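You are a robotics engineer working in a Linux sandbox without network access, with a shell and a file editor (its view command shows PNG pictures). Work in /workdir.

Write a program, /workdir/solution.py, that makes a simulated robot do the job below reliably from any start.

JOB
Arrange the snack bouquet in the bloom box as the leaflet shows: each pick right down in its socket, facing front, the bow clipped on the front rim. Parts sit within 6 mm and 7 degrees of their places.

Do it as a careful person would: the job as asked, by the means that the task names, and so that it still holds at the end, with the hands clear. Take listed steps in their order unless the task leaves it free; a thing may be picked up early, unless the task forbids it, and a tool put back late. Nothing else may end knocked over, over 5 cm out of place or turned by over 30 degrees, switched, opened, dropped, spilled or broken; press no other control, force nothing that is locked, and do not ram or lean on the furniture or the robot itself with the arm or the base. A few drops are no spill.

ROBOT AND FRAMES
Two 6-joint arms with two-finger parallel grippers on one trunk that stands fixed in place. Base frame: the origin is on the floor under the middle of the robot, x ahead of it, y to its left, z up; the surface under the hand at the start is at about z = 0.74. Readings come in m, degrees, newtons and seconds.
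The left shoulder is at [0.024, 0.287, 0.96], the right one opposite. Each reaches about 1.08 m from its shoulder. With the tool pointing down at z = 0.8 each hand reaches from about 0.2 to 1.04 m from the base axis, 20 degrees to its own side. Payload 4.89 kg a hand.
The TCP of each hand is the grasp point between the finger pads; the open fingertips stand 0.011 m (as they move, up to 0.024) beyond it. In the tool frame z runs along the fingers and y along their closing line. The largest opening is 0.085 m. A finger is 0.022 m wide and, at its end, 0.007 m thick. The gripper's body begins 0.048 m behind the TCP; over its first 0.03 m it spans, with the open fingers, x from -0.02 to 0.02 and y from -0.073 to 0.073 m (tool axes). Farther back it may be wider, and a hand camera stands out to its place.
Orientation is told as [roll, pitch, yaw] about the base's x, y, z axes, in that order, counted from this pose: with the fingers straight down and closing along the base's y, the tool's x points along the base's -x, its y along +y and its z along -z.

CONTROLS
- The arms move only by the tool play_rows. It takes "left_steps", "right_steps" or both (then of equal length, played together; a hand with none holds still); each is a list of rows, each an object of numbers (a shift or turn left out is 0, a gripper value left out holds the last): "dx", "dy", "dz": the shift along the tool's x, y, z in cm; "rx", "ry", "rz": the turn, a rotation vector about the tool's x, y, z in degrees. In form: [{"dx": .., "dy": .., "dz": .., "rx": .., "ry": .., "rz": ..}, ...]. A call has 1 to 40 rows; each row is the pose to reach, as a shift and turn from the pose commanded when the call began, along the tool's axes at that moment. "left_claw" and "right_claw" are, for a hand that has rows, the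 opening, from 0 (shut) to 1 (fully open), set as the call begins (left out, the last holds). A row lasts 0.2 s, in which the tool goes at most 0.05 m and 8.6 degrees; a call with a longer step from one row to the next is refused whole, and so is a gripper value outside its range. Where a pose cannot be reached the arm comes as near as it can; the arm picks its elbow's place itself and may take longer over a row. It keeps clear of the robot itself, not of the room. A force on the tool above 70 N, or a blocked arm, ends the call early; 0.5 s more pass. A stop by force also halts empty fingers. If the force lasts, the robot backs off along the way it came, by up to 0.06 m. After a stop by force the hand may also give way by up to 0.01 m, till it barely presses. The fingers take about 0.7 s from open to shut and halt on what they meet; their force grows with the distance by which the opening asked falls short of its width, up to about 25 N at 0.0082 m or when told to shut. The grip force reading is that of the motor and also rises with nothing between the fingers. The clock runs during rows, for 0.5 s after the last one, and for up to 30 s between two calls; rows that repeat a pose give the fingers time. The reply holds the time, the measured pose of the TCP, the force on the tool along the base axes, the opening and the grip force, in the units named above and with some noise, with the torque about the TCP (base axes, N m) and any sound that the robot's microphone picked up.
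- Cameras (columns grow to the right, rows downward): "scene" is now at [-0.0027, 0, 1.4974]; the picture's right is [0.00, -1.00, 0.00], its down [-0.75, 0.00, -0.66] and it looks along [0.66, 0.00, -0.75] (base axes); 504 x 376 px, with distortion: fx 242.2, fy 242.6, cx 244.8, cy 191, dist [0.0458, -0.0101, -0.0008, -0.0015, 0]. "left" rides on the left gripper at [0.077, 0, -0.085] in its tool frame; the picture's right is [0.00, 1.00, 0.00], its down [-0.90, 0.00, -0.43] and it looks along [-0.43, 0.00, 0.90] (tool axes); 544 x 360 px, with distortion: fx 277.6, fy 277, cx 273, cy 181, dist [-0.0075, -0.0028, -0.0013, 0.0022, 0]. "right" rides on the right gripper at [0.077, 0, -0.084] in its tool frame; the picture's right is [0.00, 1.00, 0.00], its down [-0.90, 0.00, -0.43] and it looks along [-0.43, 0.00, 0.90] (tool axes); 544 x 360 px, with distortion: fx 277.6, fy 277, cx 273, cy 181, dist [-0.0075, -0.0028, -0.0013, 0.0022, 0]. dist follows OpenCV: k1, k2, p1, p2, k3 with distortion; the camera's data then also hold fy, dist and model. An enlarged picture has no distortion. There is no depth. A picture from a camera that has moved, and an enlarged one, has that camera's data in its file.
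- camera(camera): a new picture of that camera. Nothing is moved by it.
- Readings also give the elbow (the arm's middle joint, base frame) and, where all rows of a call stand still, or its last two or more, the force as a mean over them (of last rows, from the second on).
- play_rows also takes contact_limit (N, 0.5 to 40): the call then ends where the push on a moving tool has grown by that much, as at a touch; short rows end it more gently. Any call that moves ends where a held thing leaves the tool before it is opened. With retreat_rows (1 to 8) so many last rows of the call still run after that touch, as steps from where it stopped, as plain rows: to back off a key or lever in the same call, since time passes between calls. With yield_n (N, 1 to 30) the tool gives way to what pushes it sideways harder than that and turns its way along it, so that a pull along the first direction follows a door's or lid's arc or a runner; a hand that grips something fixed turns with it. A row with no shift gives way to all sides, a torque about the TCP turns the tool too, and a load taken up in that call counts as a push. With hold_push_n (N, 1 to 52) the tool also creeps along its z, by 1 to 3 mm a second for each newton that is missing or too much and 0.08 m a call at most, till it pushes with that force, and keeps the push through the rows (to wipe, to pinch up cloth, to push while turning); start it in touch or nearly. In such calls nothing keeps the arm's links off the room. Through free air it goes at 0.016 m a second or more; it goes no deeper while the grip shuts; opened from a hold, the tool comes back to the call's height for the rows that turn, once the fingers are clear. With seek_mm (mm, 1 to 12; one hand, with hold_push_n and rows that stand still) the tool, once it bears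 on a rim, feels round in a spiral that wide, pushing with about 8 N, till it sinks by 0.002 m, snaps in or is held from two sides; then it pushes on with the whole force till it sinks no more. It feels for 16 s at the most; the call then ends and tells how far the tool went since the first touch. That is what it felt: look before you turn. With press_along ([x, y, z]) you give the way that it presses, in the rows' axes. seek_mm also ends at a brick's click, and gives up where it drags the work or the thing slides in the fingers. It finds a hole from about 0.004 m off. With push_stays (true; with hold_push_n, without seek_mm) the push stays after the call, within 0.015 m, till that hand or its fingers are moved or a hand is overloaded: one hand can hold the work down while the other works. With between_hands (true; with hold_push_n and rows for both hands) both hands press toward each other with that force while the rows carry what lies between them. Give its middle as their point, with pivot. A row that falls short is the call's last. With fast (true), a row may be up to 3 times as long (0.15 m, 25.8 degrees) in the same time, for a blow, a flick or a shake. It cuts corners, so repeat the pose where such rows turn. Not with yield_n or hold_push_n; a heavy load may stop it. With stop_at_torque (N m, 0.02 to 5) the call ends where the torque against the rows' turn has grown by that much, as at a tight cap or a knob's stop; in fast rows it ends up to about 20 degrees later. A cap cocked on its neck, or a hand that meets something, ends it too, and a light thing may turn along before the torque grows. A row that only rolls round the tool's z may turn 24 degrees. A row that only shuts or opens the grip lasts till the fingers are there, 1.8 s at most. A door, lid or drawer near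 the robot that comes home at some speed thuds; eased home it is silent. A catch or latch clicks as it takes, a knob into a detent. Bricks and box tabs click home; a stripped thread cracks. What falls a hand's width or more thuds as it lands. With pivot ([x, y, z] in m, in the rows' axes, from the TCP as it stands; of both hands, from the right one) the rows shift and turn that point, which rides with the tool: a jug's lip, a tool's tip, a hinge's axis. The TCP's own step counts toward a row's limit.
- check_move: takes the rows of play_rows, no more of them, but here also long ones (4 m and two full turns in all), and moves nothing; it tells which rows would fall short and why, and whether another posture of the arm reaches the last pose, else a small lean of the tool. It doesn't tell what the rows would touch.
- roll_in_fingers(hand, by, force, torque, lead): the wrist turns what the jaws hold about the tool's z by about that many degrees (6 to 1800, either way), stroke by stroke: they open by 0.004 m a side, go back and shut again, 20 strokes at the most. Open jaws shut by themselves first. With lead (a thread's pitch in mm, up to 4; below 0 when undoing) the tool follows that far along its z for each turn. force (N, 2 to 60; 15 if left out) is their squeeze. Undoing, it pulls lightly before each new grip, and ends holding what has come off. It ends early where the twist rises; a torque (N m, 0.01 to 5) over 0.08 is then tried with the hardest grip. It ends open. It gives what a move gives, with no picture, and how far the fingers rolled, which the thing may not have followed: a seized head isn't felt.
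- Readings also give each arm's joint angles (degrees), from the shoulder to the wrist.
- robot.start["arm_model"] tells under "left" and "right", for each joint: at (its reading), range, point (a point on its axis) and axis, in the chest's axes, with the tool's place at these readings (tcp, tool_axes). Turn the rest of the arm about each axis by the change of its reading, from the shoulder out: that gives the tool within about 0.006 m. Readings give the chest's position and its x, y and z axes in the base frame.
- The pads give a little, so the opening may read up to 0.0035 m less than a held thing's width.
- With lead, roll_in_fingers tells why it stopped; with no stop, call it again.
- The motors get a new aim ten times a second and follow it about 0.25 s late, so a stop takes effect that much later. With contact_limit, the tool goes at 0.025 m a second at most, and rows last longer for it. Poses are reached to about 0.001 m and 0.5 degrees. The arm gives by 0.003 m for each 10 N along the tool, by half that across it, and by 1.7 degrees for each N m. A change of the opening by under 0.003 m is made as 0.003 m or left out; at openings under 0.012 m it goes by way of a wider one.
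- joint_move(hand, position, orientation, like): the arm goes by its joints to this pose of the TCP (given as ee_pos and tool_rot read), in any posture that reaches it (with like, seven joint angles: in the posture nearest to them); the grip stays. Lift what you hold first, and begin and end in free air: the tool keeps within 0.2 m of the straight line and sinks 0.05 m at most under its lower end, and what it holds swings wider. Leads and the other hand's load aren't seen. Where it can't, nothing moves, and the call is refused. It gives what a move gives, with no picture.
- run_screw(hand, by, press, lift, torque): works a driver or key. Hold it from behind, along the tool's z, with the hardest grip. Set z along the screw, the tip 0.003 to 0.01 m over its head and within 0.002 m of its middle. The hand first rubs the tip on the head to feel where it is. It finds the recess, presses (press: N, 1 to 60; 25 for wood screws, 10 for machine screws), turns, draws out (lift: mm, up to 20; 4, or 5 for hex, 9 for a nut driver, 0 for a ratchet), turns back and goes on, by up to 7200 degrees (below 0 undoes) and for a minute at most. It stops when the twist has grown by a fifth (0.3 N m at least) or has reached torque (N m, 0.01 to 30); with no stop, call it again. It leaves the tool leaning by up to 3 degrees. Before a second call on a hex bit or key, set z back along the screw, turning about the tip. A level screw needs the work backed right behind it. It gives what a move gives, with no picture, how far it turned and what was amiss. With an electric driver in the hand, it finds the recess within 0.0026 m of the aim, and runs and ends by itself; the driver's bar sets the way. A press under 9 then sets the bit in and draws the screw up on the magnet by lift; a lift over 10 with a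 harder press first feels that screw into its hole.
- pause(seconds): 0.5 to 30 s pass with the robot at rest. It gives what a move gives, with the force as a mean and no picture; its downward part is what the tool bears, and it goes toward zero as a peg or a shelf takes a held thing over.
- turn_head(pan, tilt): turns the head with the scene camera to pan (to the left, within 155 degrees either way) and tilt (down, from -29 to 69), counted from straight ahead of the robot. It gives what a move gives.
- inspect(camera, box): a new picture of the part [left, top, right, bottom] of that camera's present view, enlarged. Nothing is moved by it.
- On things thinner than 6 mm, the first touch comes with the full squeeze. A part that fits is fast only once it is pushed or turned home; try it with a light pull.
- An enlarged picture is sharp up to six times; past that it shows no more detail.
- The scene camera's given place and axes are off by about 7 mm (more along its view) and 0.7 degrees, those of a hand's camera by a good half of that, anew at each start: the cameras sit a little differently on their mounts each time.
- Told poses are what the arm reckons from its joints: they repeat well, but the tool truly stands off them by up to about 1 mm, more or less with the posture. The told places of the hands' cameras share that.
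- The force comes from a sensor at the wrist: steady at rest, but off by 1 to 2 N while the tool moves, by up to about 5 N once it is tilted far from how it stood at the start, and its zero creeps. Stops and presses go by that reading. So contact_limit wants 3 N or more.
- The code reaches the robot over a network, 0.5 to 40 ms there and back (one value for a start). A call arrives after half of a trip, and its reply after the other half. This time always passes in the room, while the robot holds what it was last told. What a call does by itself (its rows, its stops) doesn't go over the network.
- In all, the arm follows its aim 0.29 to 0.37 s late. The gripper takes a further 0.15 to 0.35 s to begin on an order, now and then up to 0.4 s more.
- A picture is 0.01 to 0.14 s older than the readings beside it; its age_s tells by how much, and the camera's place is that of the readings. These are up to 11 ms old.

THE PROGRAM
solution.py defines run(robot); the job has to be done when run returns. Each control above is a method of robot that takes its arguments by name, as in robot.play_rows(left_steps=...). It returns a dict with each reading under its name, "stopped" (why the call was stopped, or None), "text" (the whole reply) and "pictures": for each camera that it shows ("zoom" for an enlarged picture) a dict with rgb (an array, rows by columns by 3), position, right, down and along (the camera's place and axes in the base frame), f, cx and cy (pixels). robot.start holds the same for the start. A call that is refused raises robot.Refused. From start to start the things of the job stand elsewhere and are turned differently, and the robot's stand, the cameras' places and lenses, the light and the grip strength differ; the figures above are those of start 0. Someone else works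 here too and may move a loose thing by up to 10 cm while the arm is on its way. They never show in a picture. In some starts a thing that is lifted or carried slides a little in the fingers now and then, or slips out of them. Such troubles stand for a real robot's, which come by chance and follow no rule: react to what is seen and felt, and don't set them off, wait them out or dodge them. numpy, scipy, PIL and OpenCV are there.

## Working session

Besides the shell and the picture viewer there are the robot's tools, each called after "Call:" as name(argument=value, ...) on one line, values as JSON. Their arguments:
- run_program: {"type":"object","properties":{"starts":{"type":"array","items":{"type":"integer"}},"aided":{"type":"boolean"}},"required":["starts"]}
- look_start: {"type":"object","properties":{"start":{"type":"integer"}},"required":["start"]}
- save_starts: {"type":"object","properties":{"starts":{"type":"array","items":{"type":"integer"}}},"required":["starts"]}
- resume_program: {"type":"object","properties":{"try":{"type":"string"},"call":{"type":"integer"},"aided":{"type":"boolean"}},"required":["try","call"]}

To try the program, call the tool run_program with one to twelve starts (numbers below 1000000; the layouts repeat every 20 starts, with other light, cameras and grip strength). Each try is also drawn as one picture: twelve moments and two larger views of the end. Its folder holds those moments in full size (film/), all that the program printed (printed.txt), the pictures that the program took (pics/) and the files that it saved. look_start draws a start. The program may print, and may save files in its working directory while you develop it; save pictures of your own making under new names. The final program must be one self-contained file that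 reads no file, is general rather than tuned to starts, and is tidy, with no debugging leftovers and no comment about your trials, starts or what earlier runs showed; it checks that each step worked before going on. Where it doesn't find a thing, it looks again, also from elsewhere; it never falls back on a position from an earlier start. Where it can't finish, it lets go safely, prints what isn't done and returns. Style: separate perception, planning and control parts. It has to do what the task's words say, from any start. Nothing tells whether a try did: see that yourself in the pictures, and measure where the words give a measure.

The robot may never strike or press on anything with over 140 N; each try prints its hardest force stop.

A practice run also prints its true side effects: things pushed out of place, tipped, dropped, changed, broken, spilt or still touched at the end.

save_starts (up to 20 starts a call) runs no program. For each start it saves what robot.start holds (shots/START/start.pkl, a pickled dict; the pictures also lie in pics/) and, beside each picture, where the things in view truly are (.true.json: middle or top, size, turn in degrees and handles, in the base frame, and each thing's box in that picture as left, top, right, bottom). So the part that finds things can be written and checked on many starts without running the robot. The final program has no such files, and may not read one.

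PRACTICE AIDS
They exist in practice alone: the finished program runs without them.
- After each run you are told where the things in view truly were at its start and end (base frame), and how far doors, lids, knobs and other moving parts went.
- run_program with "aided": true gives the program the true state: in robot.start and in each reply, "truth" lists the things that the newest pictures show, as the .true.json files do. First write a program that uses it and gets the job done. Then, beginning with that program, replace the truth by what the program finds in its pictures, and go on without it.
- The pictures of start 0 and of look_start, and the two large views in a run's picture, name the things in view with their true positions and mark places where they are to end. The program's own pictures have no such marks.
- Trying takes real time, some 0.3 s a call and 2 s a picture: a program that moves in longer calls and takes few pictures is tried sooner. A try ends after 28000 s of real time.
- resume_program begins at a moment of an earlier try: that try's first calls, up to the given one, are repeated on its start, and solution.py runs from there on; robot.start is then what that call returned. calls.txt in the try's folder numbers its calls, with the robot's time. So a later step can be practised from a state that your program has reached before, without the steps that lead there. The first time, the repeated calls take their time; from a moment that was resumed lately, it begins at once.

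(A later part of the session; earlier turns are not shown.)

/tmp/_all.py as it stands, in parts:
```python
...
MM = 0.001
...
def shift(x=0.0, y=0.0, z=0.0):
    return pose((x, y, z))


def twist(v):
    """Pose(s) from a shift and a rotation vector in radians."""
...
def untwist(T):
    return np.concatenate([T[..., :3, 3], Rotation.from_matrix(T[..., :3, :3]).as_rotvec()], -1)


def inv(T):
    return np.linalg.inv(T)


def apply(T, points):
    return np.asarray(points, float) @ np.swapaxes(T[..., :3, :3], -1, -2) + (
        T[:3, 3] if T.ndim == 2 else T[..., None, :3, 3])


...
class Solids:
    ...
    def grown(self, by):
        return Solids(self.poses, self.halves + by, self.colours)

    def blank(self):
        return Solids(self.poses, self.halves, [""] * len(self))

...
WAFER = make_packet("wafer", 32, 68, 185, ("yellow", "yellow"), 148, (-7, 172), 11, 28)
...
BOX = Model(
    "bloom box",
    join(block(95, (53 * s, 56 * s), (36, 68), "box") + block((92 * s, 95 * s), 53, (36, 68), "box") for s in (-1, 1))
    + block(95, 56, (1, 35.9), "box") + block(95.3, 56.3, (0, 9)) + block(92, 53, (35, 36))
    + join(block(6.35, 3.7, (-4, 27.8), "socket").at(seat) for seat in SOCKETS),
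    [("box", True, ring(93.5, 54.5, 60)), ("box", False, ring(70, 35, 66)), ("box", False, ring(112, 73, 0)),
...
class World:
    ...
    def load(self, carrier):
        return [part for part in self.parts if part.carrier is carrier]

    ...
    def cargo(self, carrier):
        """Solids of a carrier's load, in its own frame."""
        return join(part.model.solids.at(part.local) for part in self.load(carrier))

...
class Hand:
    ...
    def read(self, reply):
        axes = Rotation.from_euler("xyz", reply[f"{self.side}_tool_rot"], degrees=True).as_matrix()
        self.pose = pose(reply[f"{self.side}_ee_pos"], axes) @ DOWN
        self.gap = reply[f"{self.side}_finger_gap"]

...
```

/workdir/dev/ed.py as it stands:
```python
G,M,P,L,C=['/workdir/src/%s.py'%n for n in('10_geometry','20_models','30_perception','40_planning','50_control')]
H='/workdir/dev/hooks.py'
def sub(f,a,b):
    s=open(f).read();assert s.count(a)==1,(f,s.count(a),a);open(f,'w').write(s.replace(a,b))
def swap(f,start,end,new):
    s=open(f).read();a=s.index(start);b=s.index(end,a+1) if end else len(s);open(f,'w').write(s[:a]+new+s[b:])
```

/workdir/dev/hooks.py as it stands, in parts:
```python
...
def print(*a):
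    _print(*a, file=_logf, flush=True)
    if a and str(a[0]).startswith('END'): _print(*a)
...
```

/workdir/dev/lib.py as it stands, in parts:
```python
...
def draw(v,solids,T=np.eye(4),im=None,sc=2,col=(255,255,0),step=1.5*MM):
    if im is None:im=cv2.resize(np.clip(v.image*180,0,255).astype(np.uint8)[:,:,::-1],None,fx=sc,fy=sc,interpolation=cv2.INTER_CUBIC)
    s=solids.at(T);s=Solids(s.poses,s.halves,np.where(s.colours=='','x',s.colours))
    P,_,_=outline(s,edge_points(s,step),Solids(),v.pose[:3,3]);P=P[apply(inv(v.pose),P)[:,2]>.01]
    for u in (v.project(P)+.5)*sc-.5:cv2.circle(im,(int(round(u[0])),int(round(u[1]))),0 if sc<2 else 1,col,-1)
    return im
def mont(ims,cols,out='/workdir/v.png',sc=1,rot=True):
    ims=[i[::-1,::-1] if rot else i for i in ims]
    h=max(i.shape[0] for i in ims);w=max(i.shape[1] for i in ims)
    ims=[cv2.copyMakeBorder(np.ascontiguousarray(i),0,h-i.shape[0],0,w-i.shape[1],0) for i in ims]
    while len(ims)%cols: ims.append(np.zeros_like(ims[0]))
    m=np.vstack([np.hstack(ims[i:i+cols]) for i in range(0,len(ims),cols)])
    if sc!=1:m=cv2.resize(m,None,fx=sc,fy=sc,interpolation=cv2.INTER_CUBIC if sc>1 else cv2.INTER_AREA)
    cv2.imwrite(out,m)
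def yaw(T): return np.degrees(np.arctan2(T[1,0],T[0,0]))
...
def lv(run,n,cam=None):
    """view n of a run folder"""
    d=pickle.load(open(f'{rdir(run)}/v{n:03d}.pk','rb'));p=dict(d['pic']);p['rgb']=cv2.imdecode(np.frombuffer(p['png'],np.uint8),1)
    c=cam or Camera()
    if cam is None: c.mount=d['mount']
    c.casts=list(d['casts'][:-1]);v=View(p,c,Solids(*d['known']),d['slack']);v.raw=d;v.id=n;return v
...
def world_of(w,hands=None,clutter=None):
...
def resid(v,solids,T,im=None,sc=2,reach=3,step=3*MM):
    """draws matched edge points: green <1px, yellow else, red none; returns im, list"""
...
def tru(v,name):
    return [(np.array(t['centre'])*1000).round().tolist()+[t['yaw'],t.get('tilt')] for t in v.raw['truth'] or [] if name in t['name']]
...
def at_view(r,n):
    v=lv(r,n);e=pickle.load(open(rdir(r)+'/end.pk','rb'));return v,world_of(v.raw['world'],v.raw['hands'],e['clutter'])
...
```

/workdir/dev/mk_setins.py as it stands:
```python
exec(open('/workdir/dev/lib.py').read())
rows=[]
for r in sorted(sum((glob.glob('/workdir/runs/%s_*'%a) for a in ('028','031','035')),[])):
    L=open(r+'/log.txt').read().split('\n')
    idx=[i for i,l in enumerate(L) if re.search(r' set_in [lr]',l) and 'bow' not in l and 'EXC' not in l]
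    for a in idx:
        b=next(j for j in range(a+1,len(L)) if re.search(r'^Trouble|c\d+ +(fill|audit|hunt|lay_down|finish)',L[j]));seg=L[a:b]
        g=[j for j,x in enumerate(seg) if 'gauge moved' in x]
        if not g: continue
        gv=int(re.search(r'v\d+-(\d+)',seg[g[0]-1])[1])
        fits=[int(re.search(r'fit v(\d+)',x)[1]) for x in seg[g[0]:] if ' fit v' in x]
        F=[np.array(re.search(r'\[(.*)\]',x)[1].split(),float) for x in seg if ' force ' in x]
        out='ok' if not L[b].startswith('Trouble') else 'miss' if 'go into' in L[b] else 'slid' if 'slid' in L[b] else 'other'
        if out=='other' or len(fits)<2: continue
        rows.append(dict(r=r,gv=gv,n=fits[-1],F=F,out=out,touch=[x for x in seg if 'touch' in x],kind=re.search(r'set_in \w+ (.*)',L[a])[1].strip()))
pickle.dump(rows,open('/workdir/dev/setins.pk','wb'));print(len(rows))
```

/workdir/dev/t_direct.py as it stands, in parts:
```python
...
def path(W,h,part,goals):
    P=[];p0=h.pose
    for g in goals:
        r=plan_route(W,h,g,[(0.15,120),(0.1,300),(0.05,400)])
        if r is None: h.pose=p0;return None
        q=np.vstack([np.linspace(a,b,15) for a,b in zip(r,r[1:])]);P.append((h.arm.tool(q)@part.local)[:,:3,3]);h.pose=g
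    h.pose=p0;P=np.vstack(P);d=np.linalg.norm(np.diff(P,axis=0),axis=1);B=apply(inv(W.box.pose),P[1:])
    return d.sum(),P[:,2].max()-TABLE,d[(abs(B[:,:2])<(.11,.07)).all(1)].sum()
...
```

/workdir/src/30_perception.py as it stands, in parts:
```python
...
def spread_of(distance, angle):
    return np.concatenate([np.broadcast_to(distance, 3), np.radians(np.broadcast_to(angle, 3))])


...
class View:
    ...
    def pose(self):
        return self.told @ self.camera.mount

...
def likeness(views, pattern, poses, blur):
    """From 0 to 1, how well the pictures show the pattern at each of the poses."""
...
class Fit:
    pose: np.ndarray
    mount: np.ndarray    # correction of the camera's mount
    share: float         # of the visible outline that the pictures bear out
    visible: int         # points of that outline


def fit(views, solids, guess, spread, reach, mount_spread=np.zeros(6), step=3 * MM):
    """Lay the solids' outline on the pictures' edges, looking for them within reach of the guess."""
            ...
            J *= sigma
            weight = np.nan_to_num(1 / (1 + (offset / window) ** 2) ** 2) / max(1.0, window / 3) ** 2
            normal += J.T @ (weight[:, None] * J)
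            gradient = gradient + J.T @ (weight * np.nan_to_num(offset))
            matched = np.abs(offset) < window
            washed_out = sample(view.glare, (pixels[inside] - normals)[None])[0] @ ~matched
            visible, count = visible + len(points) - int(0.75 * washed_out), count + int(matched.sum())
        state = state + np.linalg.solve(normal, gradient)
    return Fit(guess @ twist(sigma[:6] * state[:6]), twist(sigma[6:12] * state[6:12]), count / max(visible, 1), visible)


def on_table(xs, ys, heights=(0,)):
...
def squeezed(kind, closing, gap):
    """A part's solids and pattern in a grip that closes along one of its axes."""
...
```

```bash
cd /workdir && grep -n "find_held.*wafer\|set_in.*wafer" runs/047_start140/log.txt | cut -c1-100; grep "fit v78-80" runs/047_start140/log.txt | cut -c14-100 | head -4; cat > /tmp/t.py <<'E'
exec(open('/workdir/dev/lib.py').read())
r='047_start140';ims=[]
v2,W2=at_view(r,82);h2=[h for h in W2.hands if W2.load(h)][0];p2=W2.load(h2)[0]
for n in (78,79,80,82):
    v,W=at_view(r,n);h=[h for h in W.hands if W.load(h)][0];T=h.pose@p2.local
    i=resid(v,WAFER.solids,T,sc=2,step=MM)[0]
    if n==82: i=resid(v,BOX.solids+W.cargo(W.box).grown(.002).blank(),W.box.pose,im=i,sc=2)[0]
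    if n>79: i=draw(v,WAFER.solids,T,im=i,sc=2,step=4*MM)
    ims.append(i);print(n,tru(v,'wafer'),apply(T,[(0,-.0055,.0925)])*1000,yaw(T),tru(v,'bloom'))
mont(ims,2,sc=.8)
E
python3 /tmp/t.py
```

```text
191:  794 c352   set_in left wafer
201:  817 c363     find_held v78-80 wafer -> <[511. -67. 800.] 178> 
209:  860 c382    EXC in set_in Trouble the wafer did not go into its seat
214:  862 c383   set_in left wafer
224:  880 c393     find_held v83-85 wafer -> <[ 614. -176.  800.] 152> 
235:  946 c418   set_in left wafer
245:  963 c427     find_held v89-91 wafer -> <[511. -67. 800.] 179> 
253: 1007 c446    EXC in set_in Trouble the wafer did not go into its seat
258: 1008 c447   set_in left wafer
268: 1026 c456     find_held v94-96 wafer -> <[ 615. -176.  802.] 151> 
274: 1057 c471    EXC in set_in Trouble the wafer did not go into its seat
279: 1058 c472   set_in left wafer
290: 1080 c483     find_held v99-101 wafer -> <[ 612. -174.  801.] 88> 
  fit v78-80 -> Fit([511.16 -67.62 801.84] 178.3 sh 0.80 n 263) 
  fit v78-80 -> Fit([510.43 -70.38 801.96] 179.6 sh 0.82 n 213) 
  fit v78-80 -> Fit([511.61 -66.96 797.22] 178.9 sh 0.70 n 225) 
  fit v78-80 -> Fit([511.69 -67.43 801.16] 178.0 sh 0.81 n 263) 
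78 [[510.0, -65.0, 893.0, 179.0, 1], [507.0, 94.0, 848.0, -73.0, 2]] [[510.65 -60.99 892.29]] 178.11830814440978 [[690.0, -7.0, 774.0, 39.0, 0]]
79 [[510.0, -65.0, 893.0, 179.0, 1], [507.0, 94.0, 848.0, -73.0, 2]] [[510.65 -60.99 892.29]] 178.11830814440978 [[690.0, -7.0, 774.0, 39.0, 0]]
80 [[510.0, -64.0, 893.0, 179.0, 1], [507.0, 94.0, 848.0, -73.0, 2]] [[510.75 -60.89 892.39]] 178.11830814440978 [[690.0, -7.0, 774.0, 39.0, 0]]
82 [[646.0, -27.0, 919.0, 40.0, 9], [507.0, 94.0, 848.0, -73.0, 2]] [[647.98 -30.73 918.36]] 38.501399514216914 [[690.0, -7.0, 774.0, 39.0, 0]]
```

View /workdir/v.png

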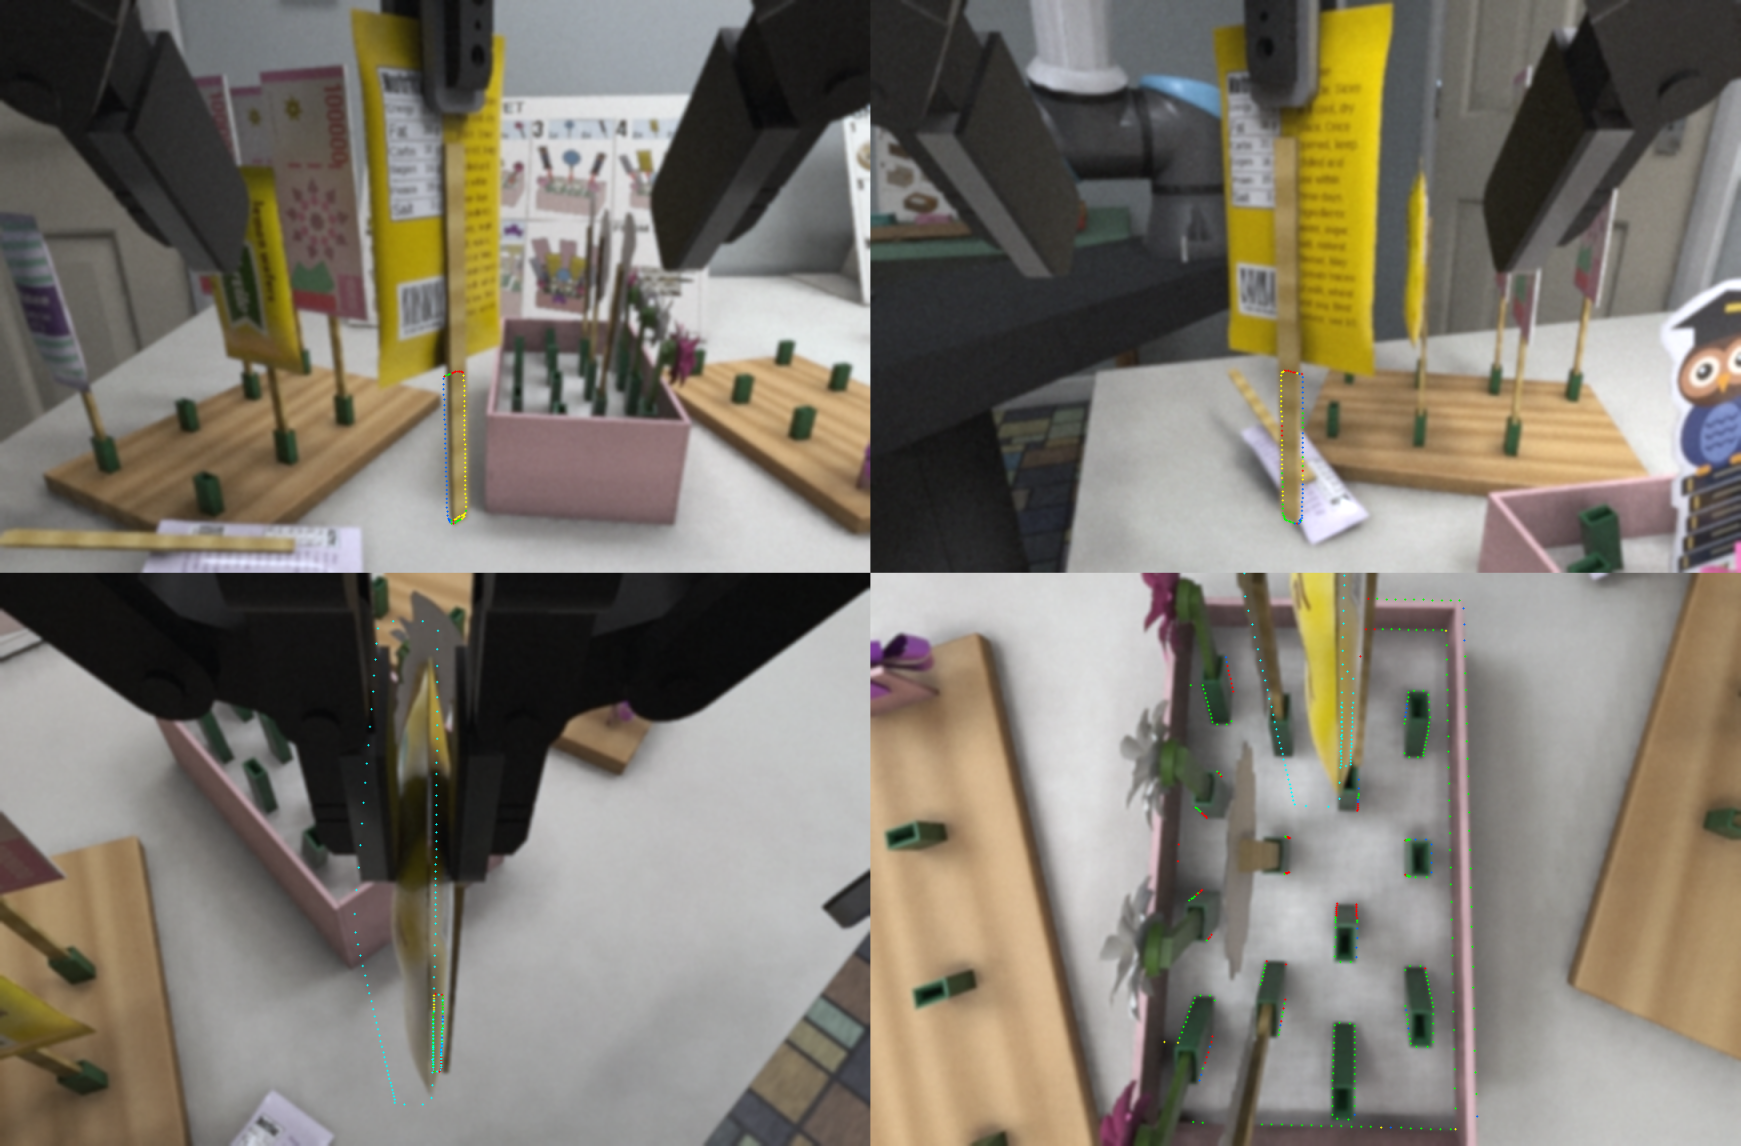

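```bash
cd /workdir && cat > /tmp/e.py <<'E'
import sys;sys.path.insert(0,'/workdir/dev')
from ed import *
sub(P,'''    visible: int         # points of that outline
''','''    visible: int         # points of that outline
    discord: float       # between the pictures: the sum of the squares of their shifts, in units of their slack
''')
sub(P,'''    return Fit(guess @ twist(sigma[:6] * state[:6]), twist(sigma[6:12] * state[6:12]), count / max(visible, 1), visible)
''','''    return Fit(guess @ twist(sigma[:6] * state[:6]), twist(sigma[6:12] * state[6:12]),
               count / max(visible, 1), visible, state[12:] @ state[12:])
''')
E
python3 /tmp/e.py; sed -i "s/('028','031','035')/('028','031','035','047')/" dev/mk_setins.py; python3 dev/mk_setins.py
cat > dev/mk_cands.py <<'E'
exec(open('/workdir/dev/lib.py').read())
cv2.setNumThreads(1)
rows=pickle.load(open('/workdir/dev/setins.pk','rb'))[int(sys.argv[1])::2];out=[]
def held(r,n):
    d=pickle.load(open('%s/v%03d.pk'%(r,n),'rb'));W=world_of(d['world'],d['hands']);h=[h for h in W.hands if W.load(h)][0];return h,W.load(h)[0],d
for w in rows:
    if w['out']=='slid': continue
    r=w['r'];h,p,d=held(r,w['gv']);used=h.pose@held(r,w['n'])[1].local;vs=[lv(r,w['gv']+k) for k in (-2,-1,0)]
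    S,pat=squeezed(p.model,h.pose[:3,1]@p.pose[:3,:3],h.gap);pat=pat[:3];sp=spread_of(.003,(4,4,1))
    two=fit(vs[:2],S,used,sp,.003,step=MM)
    C=[fit(vs,S,T,sp,.0015,step=MM) for T in (used,two.pose,used@shift(y=.003),used@shift(y=-.003))]
    tr=[t for t in d['truth'] or [] if p.model.name in t['name']]
    tr=min((apply(inv(used),[t['centre']])[0] for t in tr),key=lambda c:np.hypot(*c[:2]),default=None)
    out.append(dict(w,used=used,tr=tr,two=(untwist(inv(used)@two.pose),two.share),C=[(untwist(inv(used)@c.pose),c.share,c.visible,c.discord,likeness(vs,pat,c.pose[None],MM)[0]) for c in C]))
pickle.dump(out,open('/workdir/dev/cands%s.pk'%sys.argv[1],'wb'))
E
export OMP_NUM_THREADS=1 OPENBLAS_NUM_THREADS=1; time (python3 dev/mk_cands.py 0 & python3 dev/mk_cands.py 1; wait)
cat > dev/t_cands.py <<'E'
import pickle,numpy as np
np.set_printoptions(precision=1,suppress=True,linewidth=170)
R=pickle.load(open('/workdir/dev/cands0.pk','rb'))+pickle.load(open('/workdir/dev/cands1.pk','rb'))
D=np.array([w['C'][0][3] for w in R]);miss=np.array([w['out']=='miss' for w in R])
for a,b in zip((0,1,2,3,5,8),(1,2,3,5,8,999)): k=(D>=a)&(D<b);print(a,b,k.sum(),miss[k].sum())
for w in sorted(R,key=lambda w:-w['C'][0][3]):
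    c=w['C']
    if w['out']=='miss' or c[0][3]>5:
        alt=max(c[1:],key=lambda x:x[2]*x[1]**2*x[4]*np.exp(-x[3]/6))
        print(w['r'][14:].replace('start',''),w['gv'],w['kind'][:5],w['out'],'%.2f/%d d%.1f L%.2f'%c[0][1:],'two',w['two'][0][:3]*1000,'tr',None if w['tr'] is None else w['tr'][:2]*1000,*(('ALT',alt[0][:3]*1000,'%.2f/%d d%.1f L%.2f'%alt[1:]) if np.linalg.norm(alt[0][:2])>.0006 else ()))
E
python3 dev/t_cands.py
```

```text
632
0 1 342 17
1 2 78 5
2 3 28 1
3 5 46 5
5 8 47 3
8 999 79 2
028_66 89 owl ok 0.97/217 d23.4 L0.72 two [1.5 2.3 0.8] tr [ 0.9 -1.4] ALT [1.4 0.2 0.6] 0.98/216 d17.6 L0.80
047_133 77 owl ok 0.91/226 d22.6 L0.79 two [-0.4  2.8  0.2] tr [-0.7 -1.5]
028_71 84 owl ok 0.96/215 d22.6 L0.73 two [0.8 2.4 0.5] tr [-0.1 -1.6] ALT [-0.4 -0.6  0.1] 0.91/215 d6.5 L0.72
028_63 92 owl ok 0.95/239 d21.9 L0.76 two [-0.5  2.   0.5] tr [-0.3 -0.7]
031_84 89 owl ok 0.94/220 d20.0 L0.75 two [-1.3  2.1  0.9] tr [-0.7 -1.2] ALT [-1.8 -0.1 -0.2] 0.93/220 d8.3 L0.78
047_138 58 owl ok 0.96/244 d19.6 L0.77 two [-0.4  2.1  0.3] tr [ 0.1 -1.4]
035_119 70 owl ok 0.98/215 d19.2 L0.79 two [0.4 2.2 0.3] tr None ALT [-0.9  2.5  0.4] 0.55/219 d2.6 L0.55
035_109 93 owl ok 0.96/223 d19.1 L0.77 two [-0.6  2.5  0.4] tr None
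031_87 117 owl ok 0.97/240 d18.9 L0.77 two [0.2 2.6 0.1] tr [-0.5 -1. ] ALT [0.2 2.7 0.2] 0.79/217 d8.3 L0.66
035_108 96 owl ok 0.97/210 d18.8 L0.74 two [1.  2.  0.5] tr None
028_67 98 owl ok 0.89/238 d18.6 L0.78 two [-0.3  2.3  0.1] tr [ 0.1 -1.5]
028_63 104 owl ok 0.97/208 d18.5 L0.76 two [-0.1  2.4  0.3] tr [ 0.3 -1.6]
035_119 58 owl ok 0.94/201 d18.5 L0.79 two [0.2 2.3 0.2] tr None
031_84 101 owl ok 0.93/233 d17.7 L0.80 two [-0.3  2.4  0.1] tr [-0.2 -0.9]
031_83 73 owl ok 0.97/214 d17.7 L0.78 two [-0.6  2.1  0.5] tr [-0.1 -1. ]
031_85 58 owl ok 0.93/217 d17.4 L0.78 two [-0.6  2.1  0.4] tr [-0.6 -1.6] ALT [ 0.2 -0.9 -0.1] 0.91/218 d2.9 L0.78
028_70 72 owl ok 0.95/201 d17.4 L0.79 two [0.3 2.1 0.3] tr [ 0.4 -0.6]
047_133 89 owl ok 0.94/242 d17.3 L0.73 two [-0.   2.4  0.2] tr [-0.5 -1.5]
028_60 58 owl ok 0.97/238 d17.2 L0.68 two [1.2 1.3 0.5] tr [ 0.5 -0.8]
035_108 84 owl ok 0.95/243 d17.2 L0.79 two [-0.8  2.2  0.5] tr None ALT [-0.8  2.4  0.5] 0.78/222 d9.9 L0.65
031_87 129 owl ok 0.93/242 d17.1 L0.77 two [1.  2.6 0.6] tr [-0.2 -0.6]
031_83 101 owl ok 0.92/236 d17.1 L0.79 two [0.3 2.1 0.3] tr [ 0.7 -1.4] ALT [0.3 2.2 0.4] 0.80/217 d9.9 L0.65
031_78 70 owl ok 0.96/236 d17.1 L0.73 two [0.7 2.1 0.4] tr [ 0.5 -0.7]
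035_116 103 owl ok 0.94/247 d16.8 L0.76 two [0.7 2.  0.5] tr None ALT [0.2 1.8 0.3] 0.76/224 d9.1 L0.65
031_98 70 owl ok 0.95/222 d16.7 L0.72 two [1.2 1.9 0.6] tr [ 0.2 -0.7]
035_116 85 owl ok 0.98/217 d16.7 L0.79 two [-1.   2.2  0.5] tr None ALT [-1.   2.3  0.5] 0.78/217 d7.5 L0.67
035_116 73 owl miss 0.97/237 d16.6 L0.78 two [-0.9  2.2  0.5] tr None
031_99 58 owl ok 0.97/202 d16.5 L0.75 two [0.9 2.1 0.5] tr [-0.1 -1.3] ALT [-0.4 -0.5 -0. ] 0.90/202 d6.1 L0.74
031_78 58 owl ok 0.89/228 d16.1 L0.79 two [-0.1  2.1  0.1] tr [ 1.  -1.1] ALT [-0.1  2.2  0.2] 0.85/203 d10.3 L0.64
028_66 72 owl miss 0.96/202 d16.0 L0.76 two [-0.   2.1  0.2] tr [-0.7 -2. ]
035_112 85 owl ok 0.95/215 d15.9 L0.77 two [0.7 2.1 0.5] tr None ALT [0.7 2.3 0.5] 0.77/221 d10.3 L0.62
031_82 101 owl ok 0.92/209 d15.9 L0.78 two [-0.1  2.2  0.2] tr [-0.9 -1.1]
035_114 84 owl ok 0.90/241 d15.5 L0.76 two [-0.4  1.5  0.3] tr None
035_111 73 owl ok 0.96/196 d15.2 L0.80 two [0.2 2.4 0.3] tr None
035_117 71 owl ok 0.96/202 d15.1 L0.79 two [0.1 2.2 0.2] tr None
028_60 70 owl ok 0.97/242 d15.1 L0.77 two [1.4 2.  0.8] tr [ 1.  -1.7]
035_117 83 owl ok 0.98/217 d14.5 L0.76 two [1.  1.7 0.7] tr None
035_114 127 owl ok 0.96/198 d13.8 L0.79 two [-0.3  2.2  0.2] tr None ALT [-0.3  2.5  0.3] 0.84/197 d6.9 L0.69
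028_68 58 owl ok 0.94/242 d13.0 L0.76 two [-0.9  1.7  0.5] tr [-0.2 -0.1]
028_65 58 owl ok 0.95/227 d12.9 L0.76 two [-0.9  1.4  0.4] tr [ 0.2 -0.2]
047_1030 73 owl ok 0.92/200 d12.8 L0.79 two [-0.4  2.1  0.1] tr [-1.7 -1.7] ALT [-1.6 -0.5 -0.4] 0.88/201 d5.6 L0.75
031_81 90 owl ok 0.97/210 d12.8 L0.76 two [0.4 2.1 0.4] tr [ 0.5 -0.7]
031_81 78 owl ok 0.97/230 d12.7 L0.79 two [-0.   2.3  0.5] tr [-0.2 -0.3]
035_110 87 owl ok 0.96/236 d12.7 L0.76 two [0.5 1.5 0.3] tr None
028_70 84 owl ok 0.95/237 d12.7 L0.76 two [0.7 1.7 0.4] tr [ 0.4 -1.8]
028_61 84 owl ok 0.93/222 d12.3 L0.76 two [0.5 1.6 0.4] tr [ 0.2 -0.5]
028_67 86 owl ok 0.93/232 d12.1 L0.79 two [-0.3  1.8  0.4] tr [-1.  -0.8]
035_112 73 owl ok 0.93/201 d12.1 L0.78 two [0.4 1.6 0.3] tr None
047_138 70 owl ok 0.96/208 d12.0 L0.76 two [0.5 1.7 0.9] tr [ 0.5 -1. ]
035_118 58 owl ok 0.86/229 d12.0 L0.78 two [-0.3  2.1  0.3] tr None ALT [ 0.6 -0.7 -0.3] 0.80/230 d1.4 L0.78
028_68 70 owl ok 0.90/232 d11.9 L0.80 two [0.  2.5 0.5] tr [ 1.  -0.3] ALT [ 0.5 -0.8 -0.2] 0.88/233 d0.9 L0.79
031_80 58 owl ok 0.97/213 d11.5 L0.74 two [0.7 1.4 0.4] tr [-0.1 -1. ]
035_111 85 owl ok 0.94/212 d11.4 L0.78 two [0.1 1.9 0.7] tr None ALT [ 1.7 -0.2  0.4] 0.94/207 d6.6 L0.76
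028_71 72 owl ok 0.97/262 d11.3 L0.68 two [-0.1  1.8  0.2] tr [-0.2 -1.6]
028_64 88 owl ok 0.89/186 d11.1 L0.79 two [-0.3  1.6  0.5] tr [ 1.  -1.2]
035_118 70 owl ok 0.94/242 d11.1 L0.77 two [0.2 1.7 0.3] tr None
031_99 70 owl ok 0.91/215 d11.0 L0.56 two [1.4 1.6 0.7] tr [ 0.1 -1.8]
047_1027 93 owl ok 0.94/223 d11.0 L0.79 two [-0.   1.9  0.3] tr [-0.7 -1.9] ALT [-0.1  2.   0.3] 0.76/223 d6.2 L0.68
031_79 76 owl ok 0.94/234 d10.4 L0.77 two [-0.1  1.5  0.3] tr [-1.1 -1.7]
047_140 70 owl ok 0.90/183 d10.4 L0.68 two [0.5 1.6 0. ] tr [-0.6 -0.4]
047_1030 85 owl ok 0.93/238 d10.4 L0.73 two [1.  1.1 0.5] tr [ 0.3 -1.9]
028_62 136 money ok 0.98/245 d10.3 L0.65 two [-0.1  1.7  0. ] tr [ 0.7 -1.1] ALT [ 0.9 -0.3  0.2] 0.94/243 d5.0 L0.63
028_64 100 owl ok 0.94/231 d10.2 L0.79 two [-0.2  1.7  0.8] tr [ 1.  -1.2]
031_80 70 owl ok 0.78/203 d10.2 L0.71 two [1.4 0.3 0.5] tr [ 0.4 -1. ]
035_113 81 owl ok 0.98/194 d10.0 L0.77 two [0.  1.4 0.2] tr None
028_61 72 owl ok 0.95/232 d9.9 L0.80 two [-0.2  2.2  1. ] tr [-0.6 -0.4]
028_62 98 owl ok 0.89/237 d9.5 L0.77 two [0.5 1.7 0.4] tr [-0.5 -1.6]
035_113 93 owl ok 0.92/211 d9.5 L0.78 two [0.7 1.4 0.4] tr None
028_69 156 money ok 0.78/238 d9.4 L0.72 two [-0.1  1.5  0. ] tr [-0.3 -0.4] ALT [ 0.5 -0.4  0.2] 0.87/210 d4.7 L0.69
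047_1016 85 owl ok 0.97/208 d9.4 L0.77 two [0.4 1.5 0.2] tr [ 0.9 -1.1]
031_79 66 pink  ok 0.93/164 d9.2 L0.63 two [-1.9 -0.2 -0.9] tr [-2.4 -3.8] ALT [-1.1 -0.2 -0.7] 0.98/153 d1.8 L0.76
035_115 70 owl ok 0.80/242 d9.0 L0.77 two [0.2 1.7 0.2] tr None
031_85 70 owl ok 0.94/226 d8.9 L0.78 two [-0.1  2.1  0.1] tr [-0.1 -1.3]
028_63 66 pink  ok 0.91/194 d8.7 L0.62 two [-1.7  0.9  0.5] tr [-2.3 -3.5] ALT [-1.6  1.3  0.7] 0.98/118 d0.3 L0.80
028_61 122 money ok 0.96/223 d8.6 L0.67 two [-0.7  1.5  0.4] tr [-1.5 -0.9]
028_70 32 pink  ok 0.90/163 d8.6 L0.61 two [-1.3  1.9 -0.7] tr [-1.7 -3.9] ALT [-1.3  2.2 -0.7] 0.99/109 d0.1 L0.79
028_68 127 money ok 0.97/241 d8.3 L0.71 two [-0.   1.9  0. ] tr [-1.3 -0.6]
047_1016 73 owl ok 0.97/231 d8.2 L0.78 two [-0.2  1.6  0.3] tr [-0.2 -1.5]
031_98 58 owl ok 0.94/201 d8.0 L0.74 two [0.9 1.9 0.9] tr [ 0.6 -0.1]
028_62 86 owl ok 0.88/226 d7.9 L0.77 two [-0.3  1.4  0.2] tr [-1.8 -0.8]
047_140 138 money ok 0.85/198 d7.9 L0.63 two [-0.1  0.1  0. ] tr [-0.4 -1.2] ALT [-1.9  0.6  0.8] 0.55/181 d0.2 L0.57
031_86 161 owl ok 0.85/228 d7.8 L0.74 two [0.7 1.5 0.4] tr [-0.4 -1.2]
028_69 86 owl ok 0.92/212 d7.5 L0.77 two [-0.7  2.5  0.3] tr [-0.2 -1.1]
028_65 70 owl ok 0.92/209 d7.3 L0.78 two [-0.3  1.1  0.2] tr [ 0.4 -1.3]
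035_113 142 money ok 0.99/225 d7.3 L0.73 two [0.3 1.4 0.4] tr None
035_109 164 money ok 0.98/242 d7.2 L0.72 two [0.1 1.5 0. ] tr None
031_79 88 owl ok 0.97/217 d7.2 L0.75 two [0.3 1.3 0.2] tr [ 0.4 -1.5]
028_61 128 money ok 0.96/227 d6.9 L0.72 two [-0.1  1.5  0.4] tr [-0.8 -1.4]
031_85 108 money ok 0.91/216 d6.9 L0.74 two [-0.4  1.6  0.4] tr [-0.7 -1.3]
047_1016 138 money ok 0.81/223 d6.8 L0.73 two [-0.2  1.4  0.3] tr [-0.6 -0.9] ALT [-0.3  1.2  0. ] 0.90/177 d3.9 L0.72
028_62 142 money ok 0.98/231 d6.6 L0.68 two [-0.1  1.1  0.3] tr [-0.  -1.4]
031_81 128 money ok 0.97/229 d6.6 L0.73 two [ 0.7  1.1 -0. ] tr [-0.3 -0.9]
028_61 134 money ok 0.97/229 d6.5 L0.70 two [-0.4  1.4  0.3] tr [-0.6 -0.9] ALT [-1.1 -0.3  0.3] 0.91/229 d1.7 L0.73
047_140 144 money ok 0.91/201 d6.5 L0.65 two [ 0.   0.1 -0. ] tr [-0.6 -1.1]
031_99 129 money ok 0.89/193 d6.4 L0.68 two [-0.1  0.5  0.1] tr [-0.1 -1.3] ALT [0.7 1.  0.4] 0.70/177 d1.9 L0.59
031_86 173 owl ok 0.86/243 d6.4 L0.66 two [0.3 2.  0.2] tr [ 0.7 -0.6]
035_110 104 owl ok 0.93/229 d6.4 L0.74 two [-0.3  1.   0.2] tr None
047_140 58 owl ok 0.90/220 d6.4 L0.70 two [0.  0.8 0.1] tr [-0.7 -1.7]
031_82 113 owl ok 0.89/214 d6.3 L0.68 two [-0.3  1.6  0.5] tr [-0.8 -1. ]
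031_99 123 money ok 0.91/194 d6.1 L0.71 two [0.  0.5 0.1] tr [-0.7 -1.9]
035_118 108 money ok 0.97/233 d6.0 L0.72 two [0.2 1.3 0.1] tr None
035_108 155 money ok 0.97/229 d6.0 L0.70 two [0.1 0.9 0.3] tr None ALT [-0.1 -0.6 -1.5] 0.78/223 d0.6 L0.71
035_115 129 money ok 0.96/231 d6.0 L0.70 two [0.1 1.1 0.2] tr None
047_138 108 money ok 0.94/194 d6.0 L0.68 two [-0.2  1.1  0.2] tr [-0.1 -0.6] ALT [0.6 1.6 0.7] 0.75/165 d0.5 L0.62
047_1027 105 owl ok 0.93/240 d5.9 L0.78 two [0.1 1.5 0.3] tr [ 0.  -1.1]
035_108 149 money ok 0.97/220 d5.9 L0.72 two [-0.2  0.9  0.2] tr None
031_81 44 pink  miss 0.92/158 d5.8 L0.65 two [-1.2  0.7  0.3] tr [-1.8 -3.9]
028_68 139 money ok 0.86/197 d5.7 L0.74 two [0.1 1.  0.3] tr [ 0.  -0.4]
035_115 123 money ok 0.97/227 d5.6 L0.71 two [-0.1  1.1  0.2] tr None ALT [-0.6 -0.4  0.2] 0.97/227 d1.6 L0.71
035_119 36 white ok 0.98/142 d5.6 L0.71 two [-0.2  0.2  0.3] tr None
031_83 166 money ok 0.96/227 d5.6 L0.72 two [0.1 1.3 0.3] tr [-0.1 -0.4]
028_64 138 money ok 0.97/223 d5.5 L0.71 two [-0.3  0.9  0.3] tr [-0.9 -1.2]
047_140 80 wafer miss 0.82/263 d5.4 L0.67 two [0.5 2.2 1.6] tr [ 0.6 -2.4] ALT [0.6 3.3 2. ] 0.79/222 d2.5 L0.70
047_1027 59 white miss 0.99/151 d5.4 L0.70 two [-1.4 -0.7 -1.2] tr [-2.4 -6.5]
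028_66 44 white ok 0.99/147 d5.4 L0.73 two [-0.2 -0.   0.3] tr [-0.8 -3.3]
028_70 134 money ok 0.91/195 d5.4 L0.70 two [-0.2  0.7  0.1] tr [-0.5 -0.9]
035_111 123 money ok 0.85/192 d5.4 L0.71 two [-0.2  1.3  0.3] tr None ALT [-0.6 -0.4 -0.8] 0.79/194 d0.8 L0.72
031_85 114 money ok 0.91/225 d5.4 L0.72 two [-0.5  1.2  0.3] tr [-0.9 -0.9]
028_63 183 money ok 0.97/227 d5.4 L0.72 two [0.1 1.3 0.4] tr [ 0.3 -0.9]
031_86 211 money ok 0.85/192 d5.3 L0.71 two [-0.1  0.7  0.2] tr [-1.1 -1.7] ALT [-1.2  0.5  0. ] 0.67/177 d1.0 L0.67
028_70 128 money ok 0.88/194 d5.3 L0.71 two [-0.1  0.7  0.2] tr [-0.3 -0.3]
031_83 160 money ok 0.97/221 d5.3 L0.72 two [-0.2  1.   0.2] tr [-0.1 -0.4]
028_62 30 pink  ok 0.99/154 d5.3 L0.70 two [ 1.1 -0.4 -0.8] tr [ 0.4 -3.2] ALT [ 0.9 -0.1 -0.6] 0.95/155 d0.6 L0.79
035_114 221 money ok 0.96/225 d5.3 L0.70 two [0.1 0.8 0.2] tr None
031_99 135 money ok 0.85/193 d5.1 L0.72 two [-0.   0.7  0.2] tr [-0.9 -1.4]
047_133 200 money ok 0.88/195 d5.0 L0.66 two [0.1 1.  0.2] tr [-0.4 -0.8] ALT [-0.7  1.6  0.6] 0.73/173 d0.2 L0.60
031_87 167 money miss 0.96/209 d4.7 L0.72 two [0. 1. 0.] tr [-1.  -1.5]
047_140 91 wafer miss 0.82/224 d3.7 L0.65 two [0.3 0.9 0.4] tr [ 1.  -2.8]
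035_109 175 money miss 0.87/179 d3.7 L0.72 two [-0.   0.1  0.1] tr None
031_78 108 money miss 0.97/198 d3.5 L0.73 two [-0.   0.8  0.2] tr [-1.7 -0.9]
035_119 136 money miss 0.88/194 d3.4 L0.72 two [0.  0.9 0.2] tr None
031_86 58 white miss 0.44/151 d2.3 L0.53 two [0.2 1.7 0.5] tr [-7.4 -1.7] ALT [ 0.2  0.9 -0.4] 0.46/151 d1.5 L0.53
031_84 139 money miss 0.85/193 d1.9 L0.73 two [ 0.  0. -0.] tr [ 0.3 -1.8]
031_79 61 pink  miss 0.85/152 d1.7 L0.78 two [-1.6 -0.2 -2.1] tr [-2. -4.] ALT [-1.6 -0.  -2. ] 0.85/174 d0.3 L0.80
028_66 127 money miss 0.89/169 d1.5 L0.73 two [0.3 1.2 1.6] tr [-1.1 -0.2] ALT [0.2 1.2 1.6] 0.83/196 d0.8 L0.74
031_86 63 white miss 0.41/138 d1.3 L0.47 two [0.2 0.4 0.1] tr [-8.9 -1.6] ALT [ 0.4  0.8 -1. ] 0.42/142 d1.0 L0.46
047_1030 95 wafer miss 0.90/221 d1.2 L0.74 two [0.2 1.5 0.9] tr [-0.  -4.1] ALT [0.2 1.8 1. ] 0.90/181 d0.8 L0.75
047_1030 112 cocon miss 0.95/193 d1.0 L0.75 two [ 0.4 -0.6 -0.2] tr [ 0.4 -5.1]
031_86 73 white miss 0.45/133 d0.7 L0.44 two [ 0.1  0.1 -0.8] tr [-8.4 -1.3] ALT [-0.   0.8 -0.4] 0.40/142 d0.1 L0.46
028_63 156 cocon miss 0.94/192 d0.7 L0.76 two [-0.4  0.4 -0. ] tr [-0.8 -6. ]
035_109 59 pink  miss 0.98/172 d0.6 L0.80 two [ 0.6 -0.2 -0.9] tr None
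035_117 133 money miss 0.98/226 d0.4 L0.71 two [0.1 0.4 0.3] tr None
031_86 78 white miss 0.38/151 d0.4 L0.45 two [-0.2 -0.3  0.1] tr [-8.1 -0.6]
047_1030 150 money miss 0.87/178 d0.4 L0.75 two [ 0.  -0.4  0.1] tr [-0.6 -0.8]
031_86 68 white miss 0.44/133 d0.3 L0.44 two [-0.   0.4 -0.1] tr [-8.8 -1.2] ALT [-0.1  0.8 -0.1] 0.42/136 d0.2 L0.44
035_115 80 wafer miss 0.90/221 d0.3 L0.71 two [0.  0.4 0.5] tr None
047_1030 133 money miss 0.97/208 d0.3 L0.75 two [ 0.2 -0.2 -0.2] tr [-0.6  0.1]
035_113 109 wafer miss 0.91/212 d0.3 L0.76 two [0.1 0.5 0.8] tr None
035_109 170 money miss 0.84/180 d0.2 L0.75 two [-0.  -0.  -0.1] tr None
047_140 96 wafer miss 0.70/220 d0.1 L0.75 two [-0.   0.1  0.1] tr [ 0.1 -3. ]
031_79 103 wafer miss 0.90/181 d0.1 L0.75 two [0.1 0.6 1.1] tr [-0.2 -5.1] ALT [0.  0.8 1. ] 0.89/181 d0.1 L0.75
035_116 127 cocon miss 0.98/170 d0.1 L0.79 two [-0.2 -0.7 -0.1] tr None
031_86 127 white miss 0.96/121 d0.1 L0.80 two [-0.  -0.3 -0.5] tr [-0.6 -6. ]
031_86 86 white miss 0.40/146 d0.0 L0.45 two [-0.2  0.2  0.1] tr [-8.6 -0.9]
real	1m25.861s
user	2m39.807s
sys	0m2.329s
```

```bash
cd /workdir && ls && wc -l src/* && cat build.sh && grep -n "discord" src/*
```

```text
build.sh
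dev
m0.png
m1.png
pics
runs
shots
solution.py
src
start0
tab.py
v.png
v2.png
   171 src/10_geometry.py
   266 src/20_models.py
   470 src/30_perception.py
   500 src/40_planning.py
   834 src/50_control.py
  2241 total
#!/bin/bash
# build.sh [dev main file]: without argument the final program
cd /workdir
if [ -z "$1" ]; then cat src/*.py > solution.py; else cat src/*.py dev/hooks.py dev/$1.py > solution.py; fi
python3 dev/names.py; python3 -c "import ast;ast.parse(open('solution.py').read())"; wc -l solution.py
src/30_perception.py:243:    discord: float       # between the pictures: the sum of the squares of their shifts, in units of their slack
```

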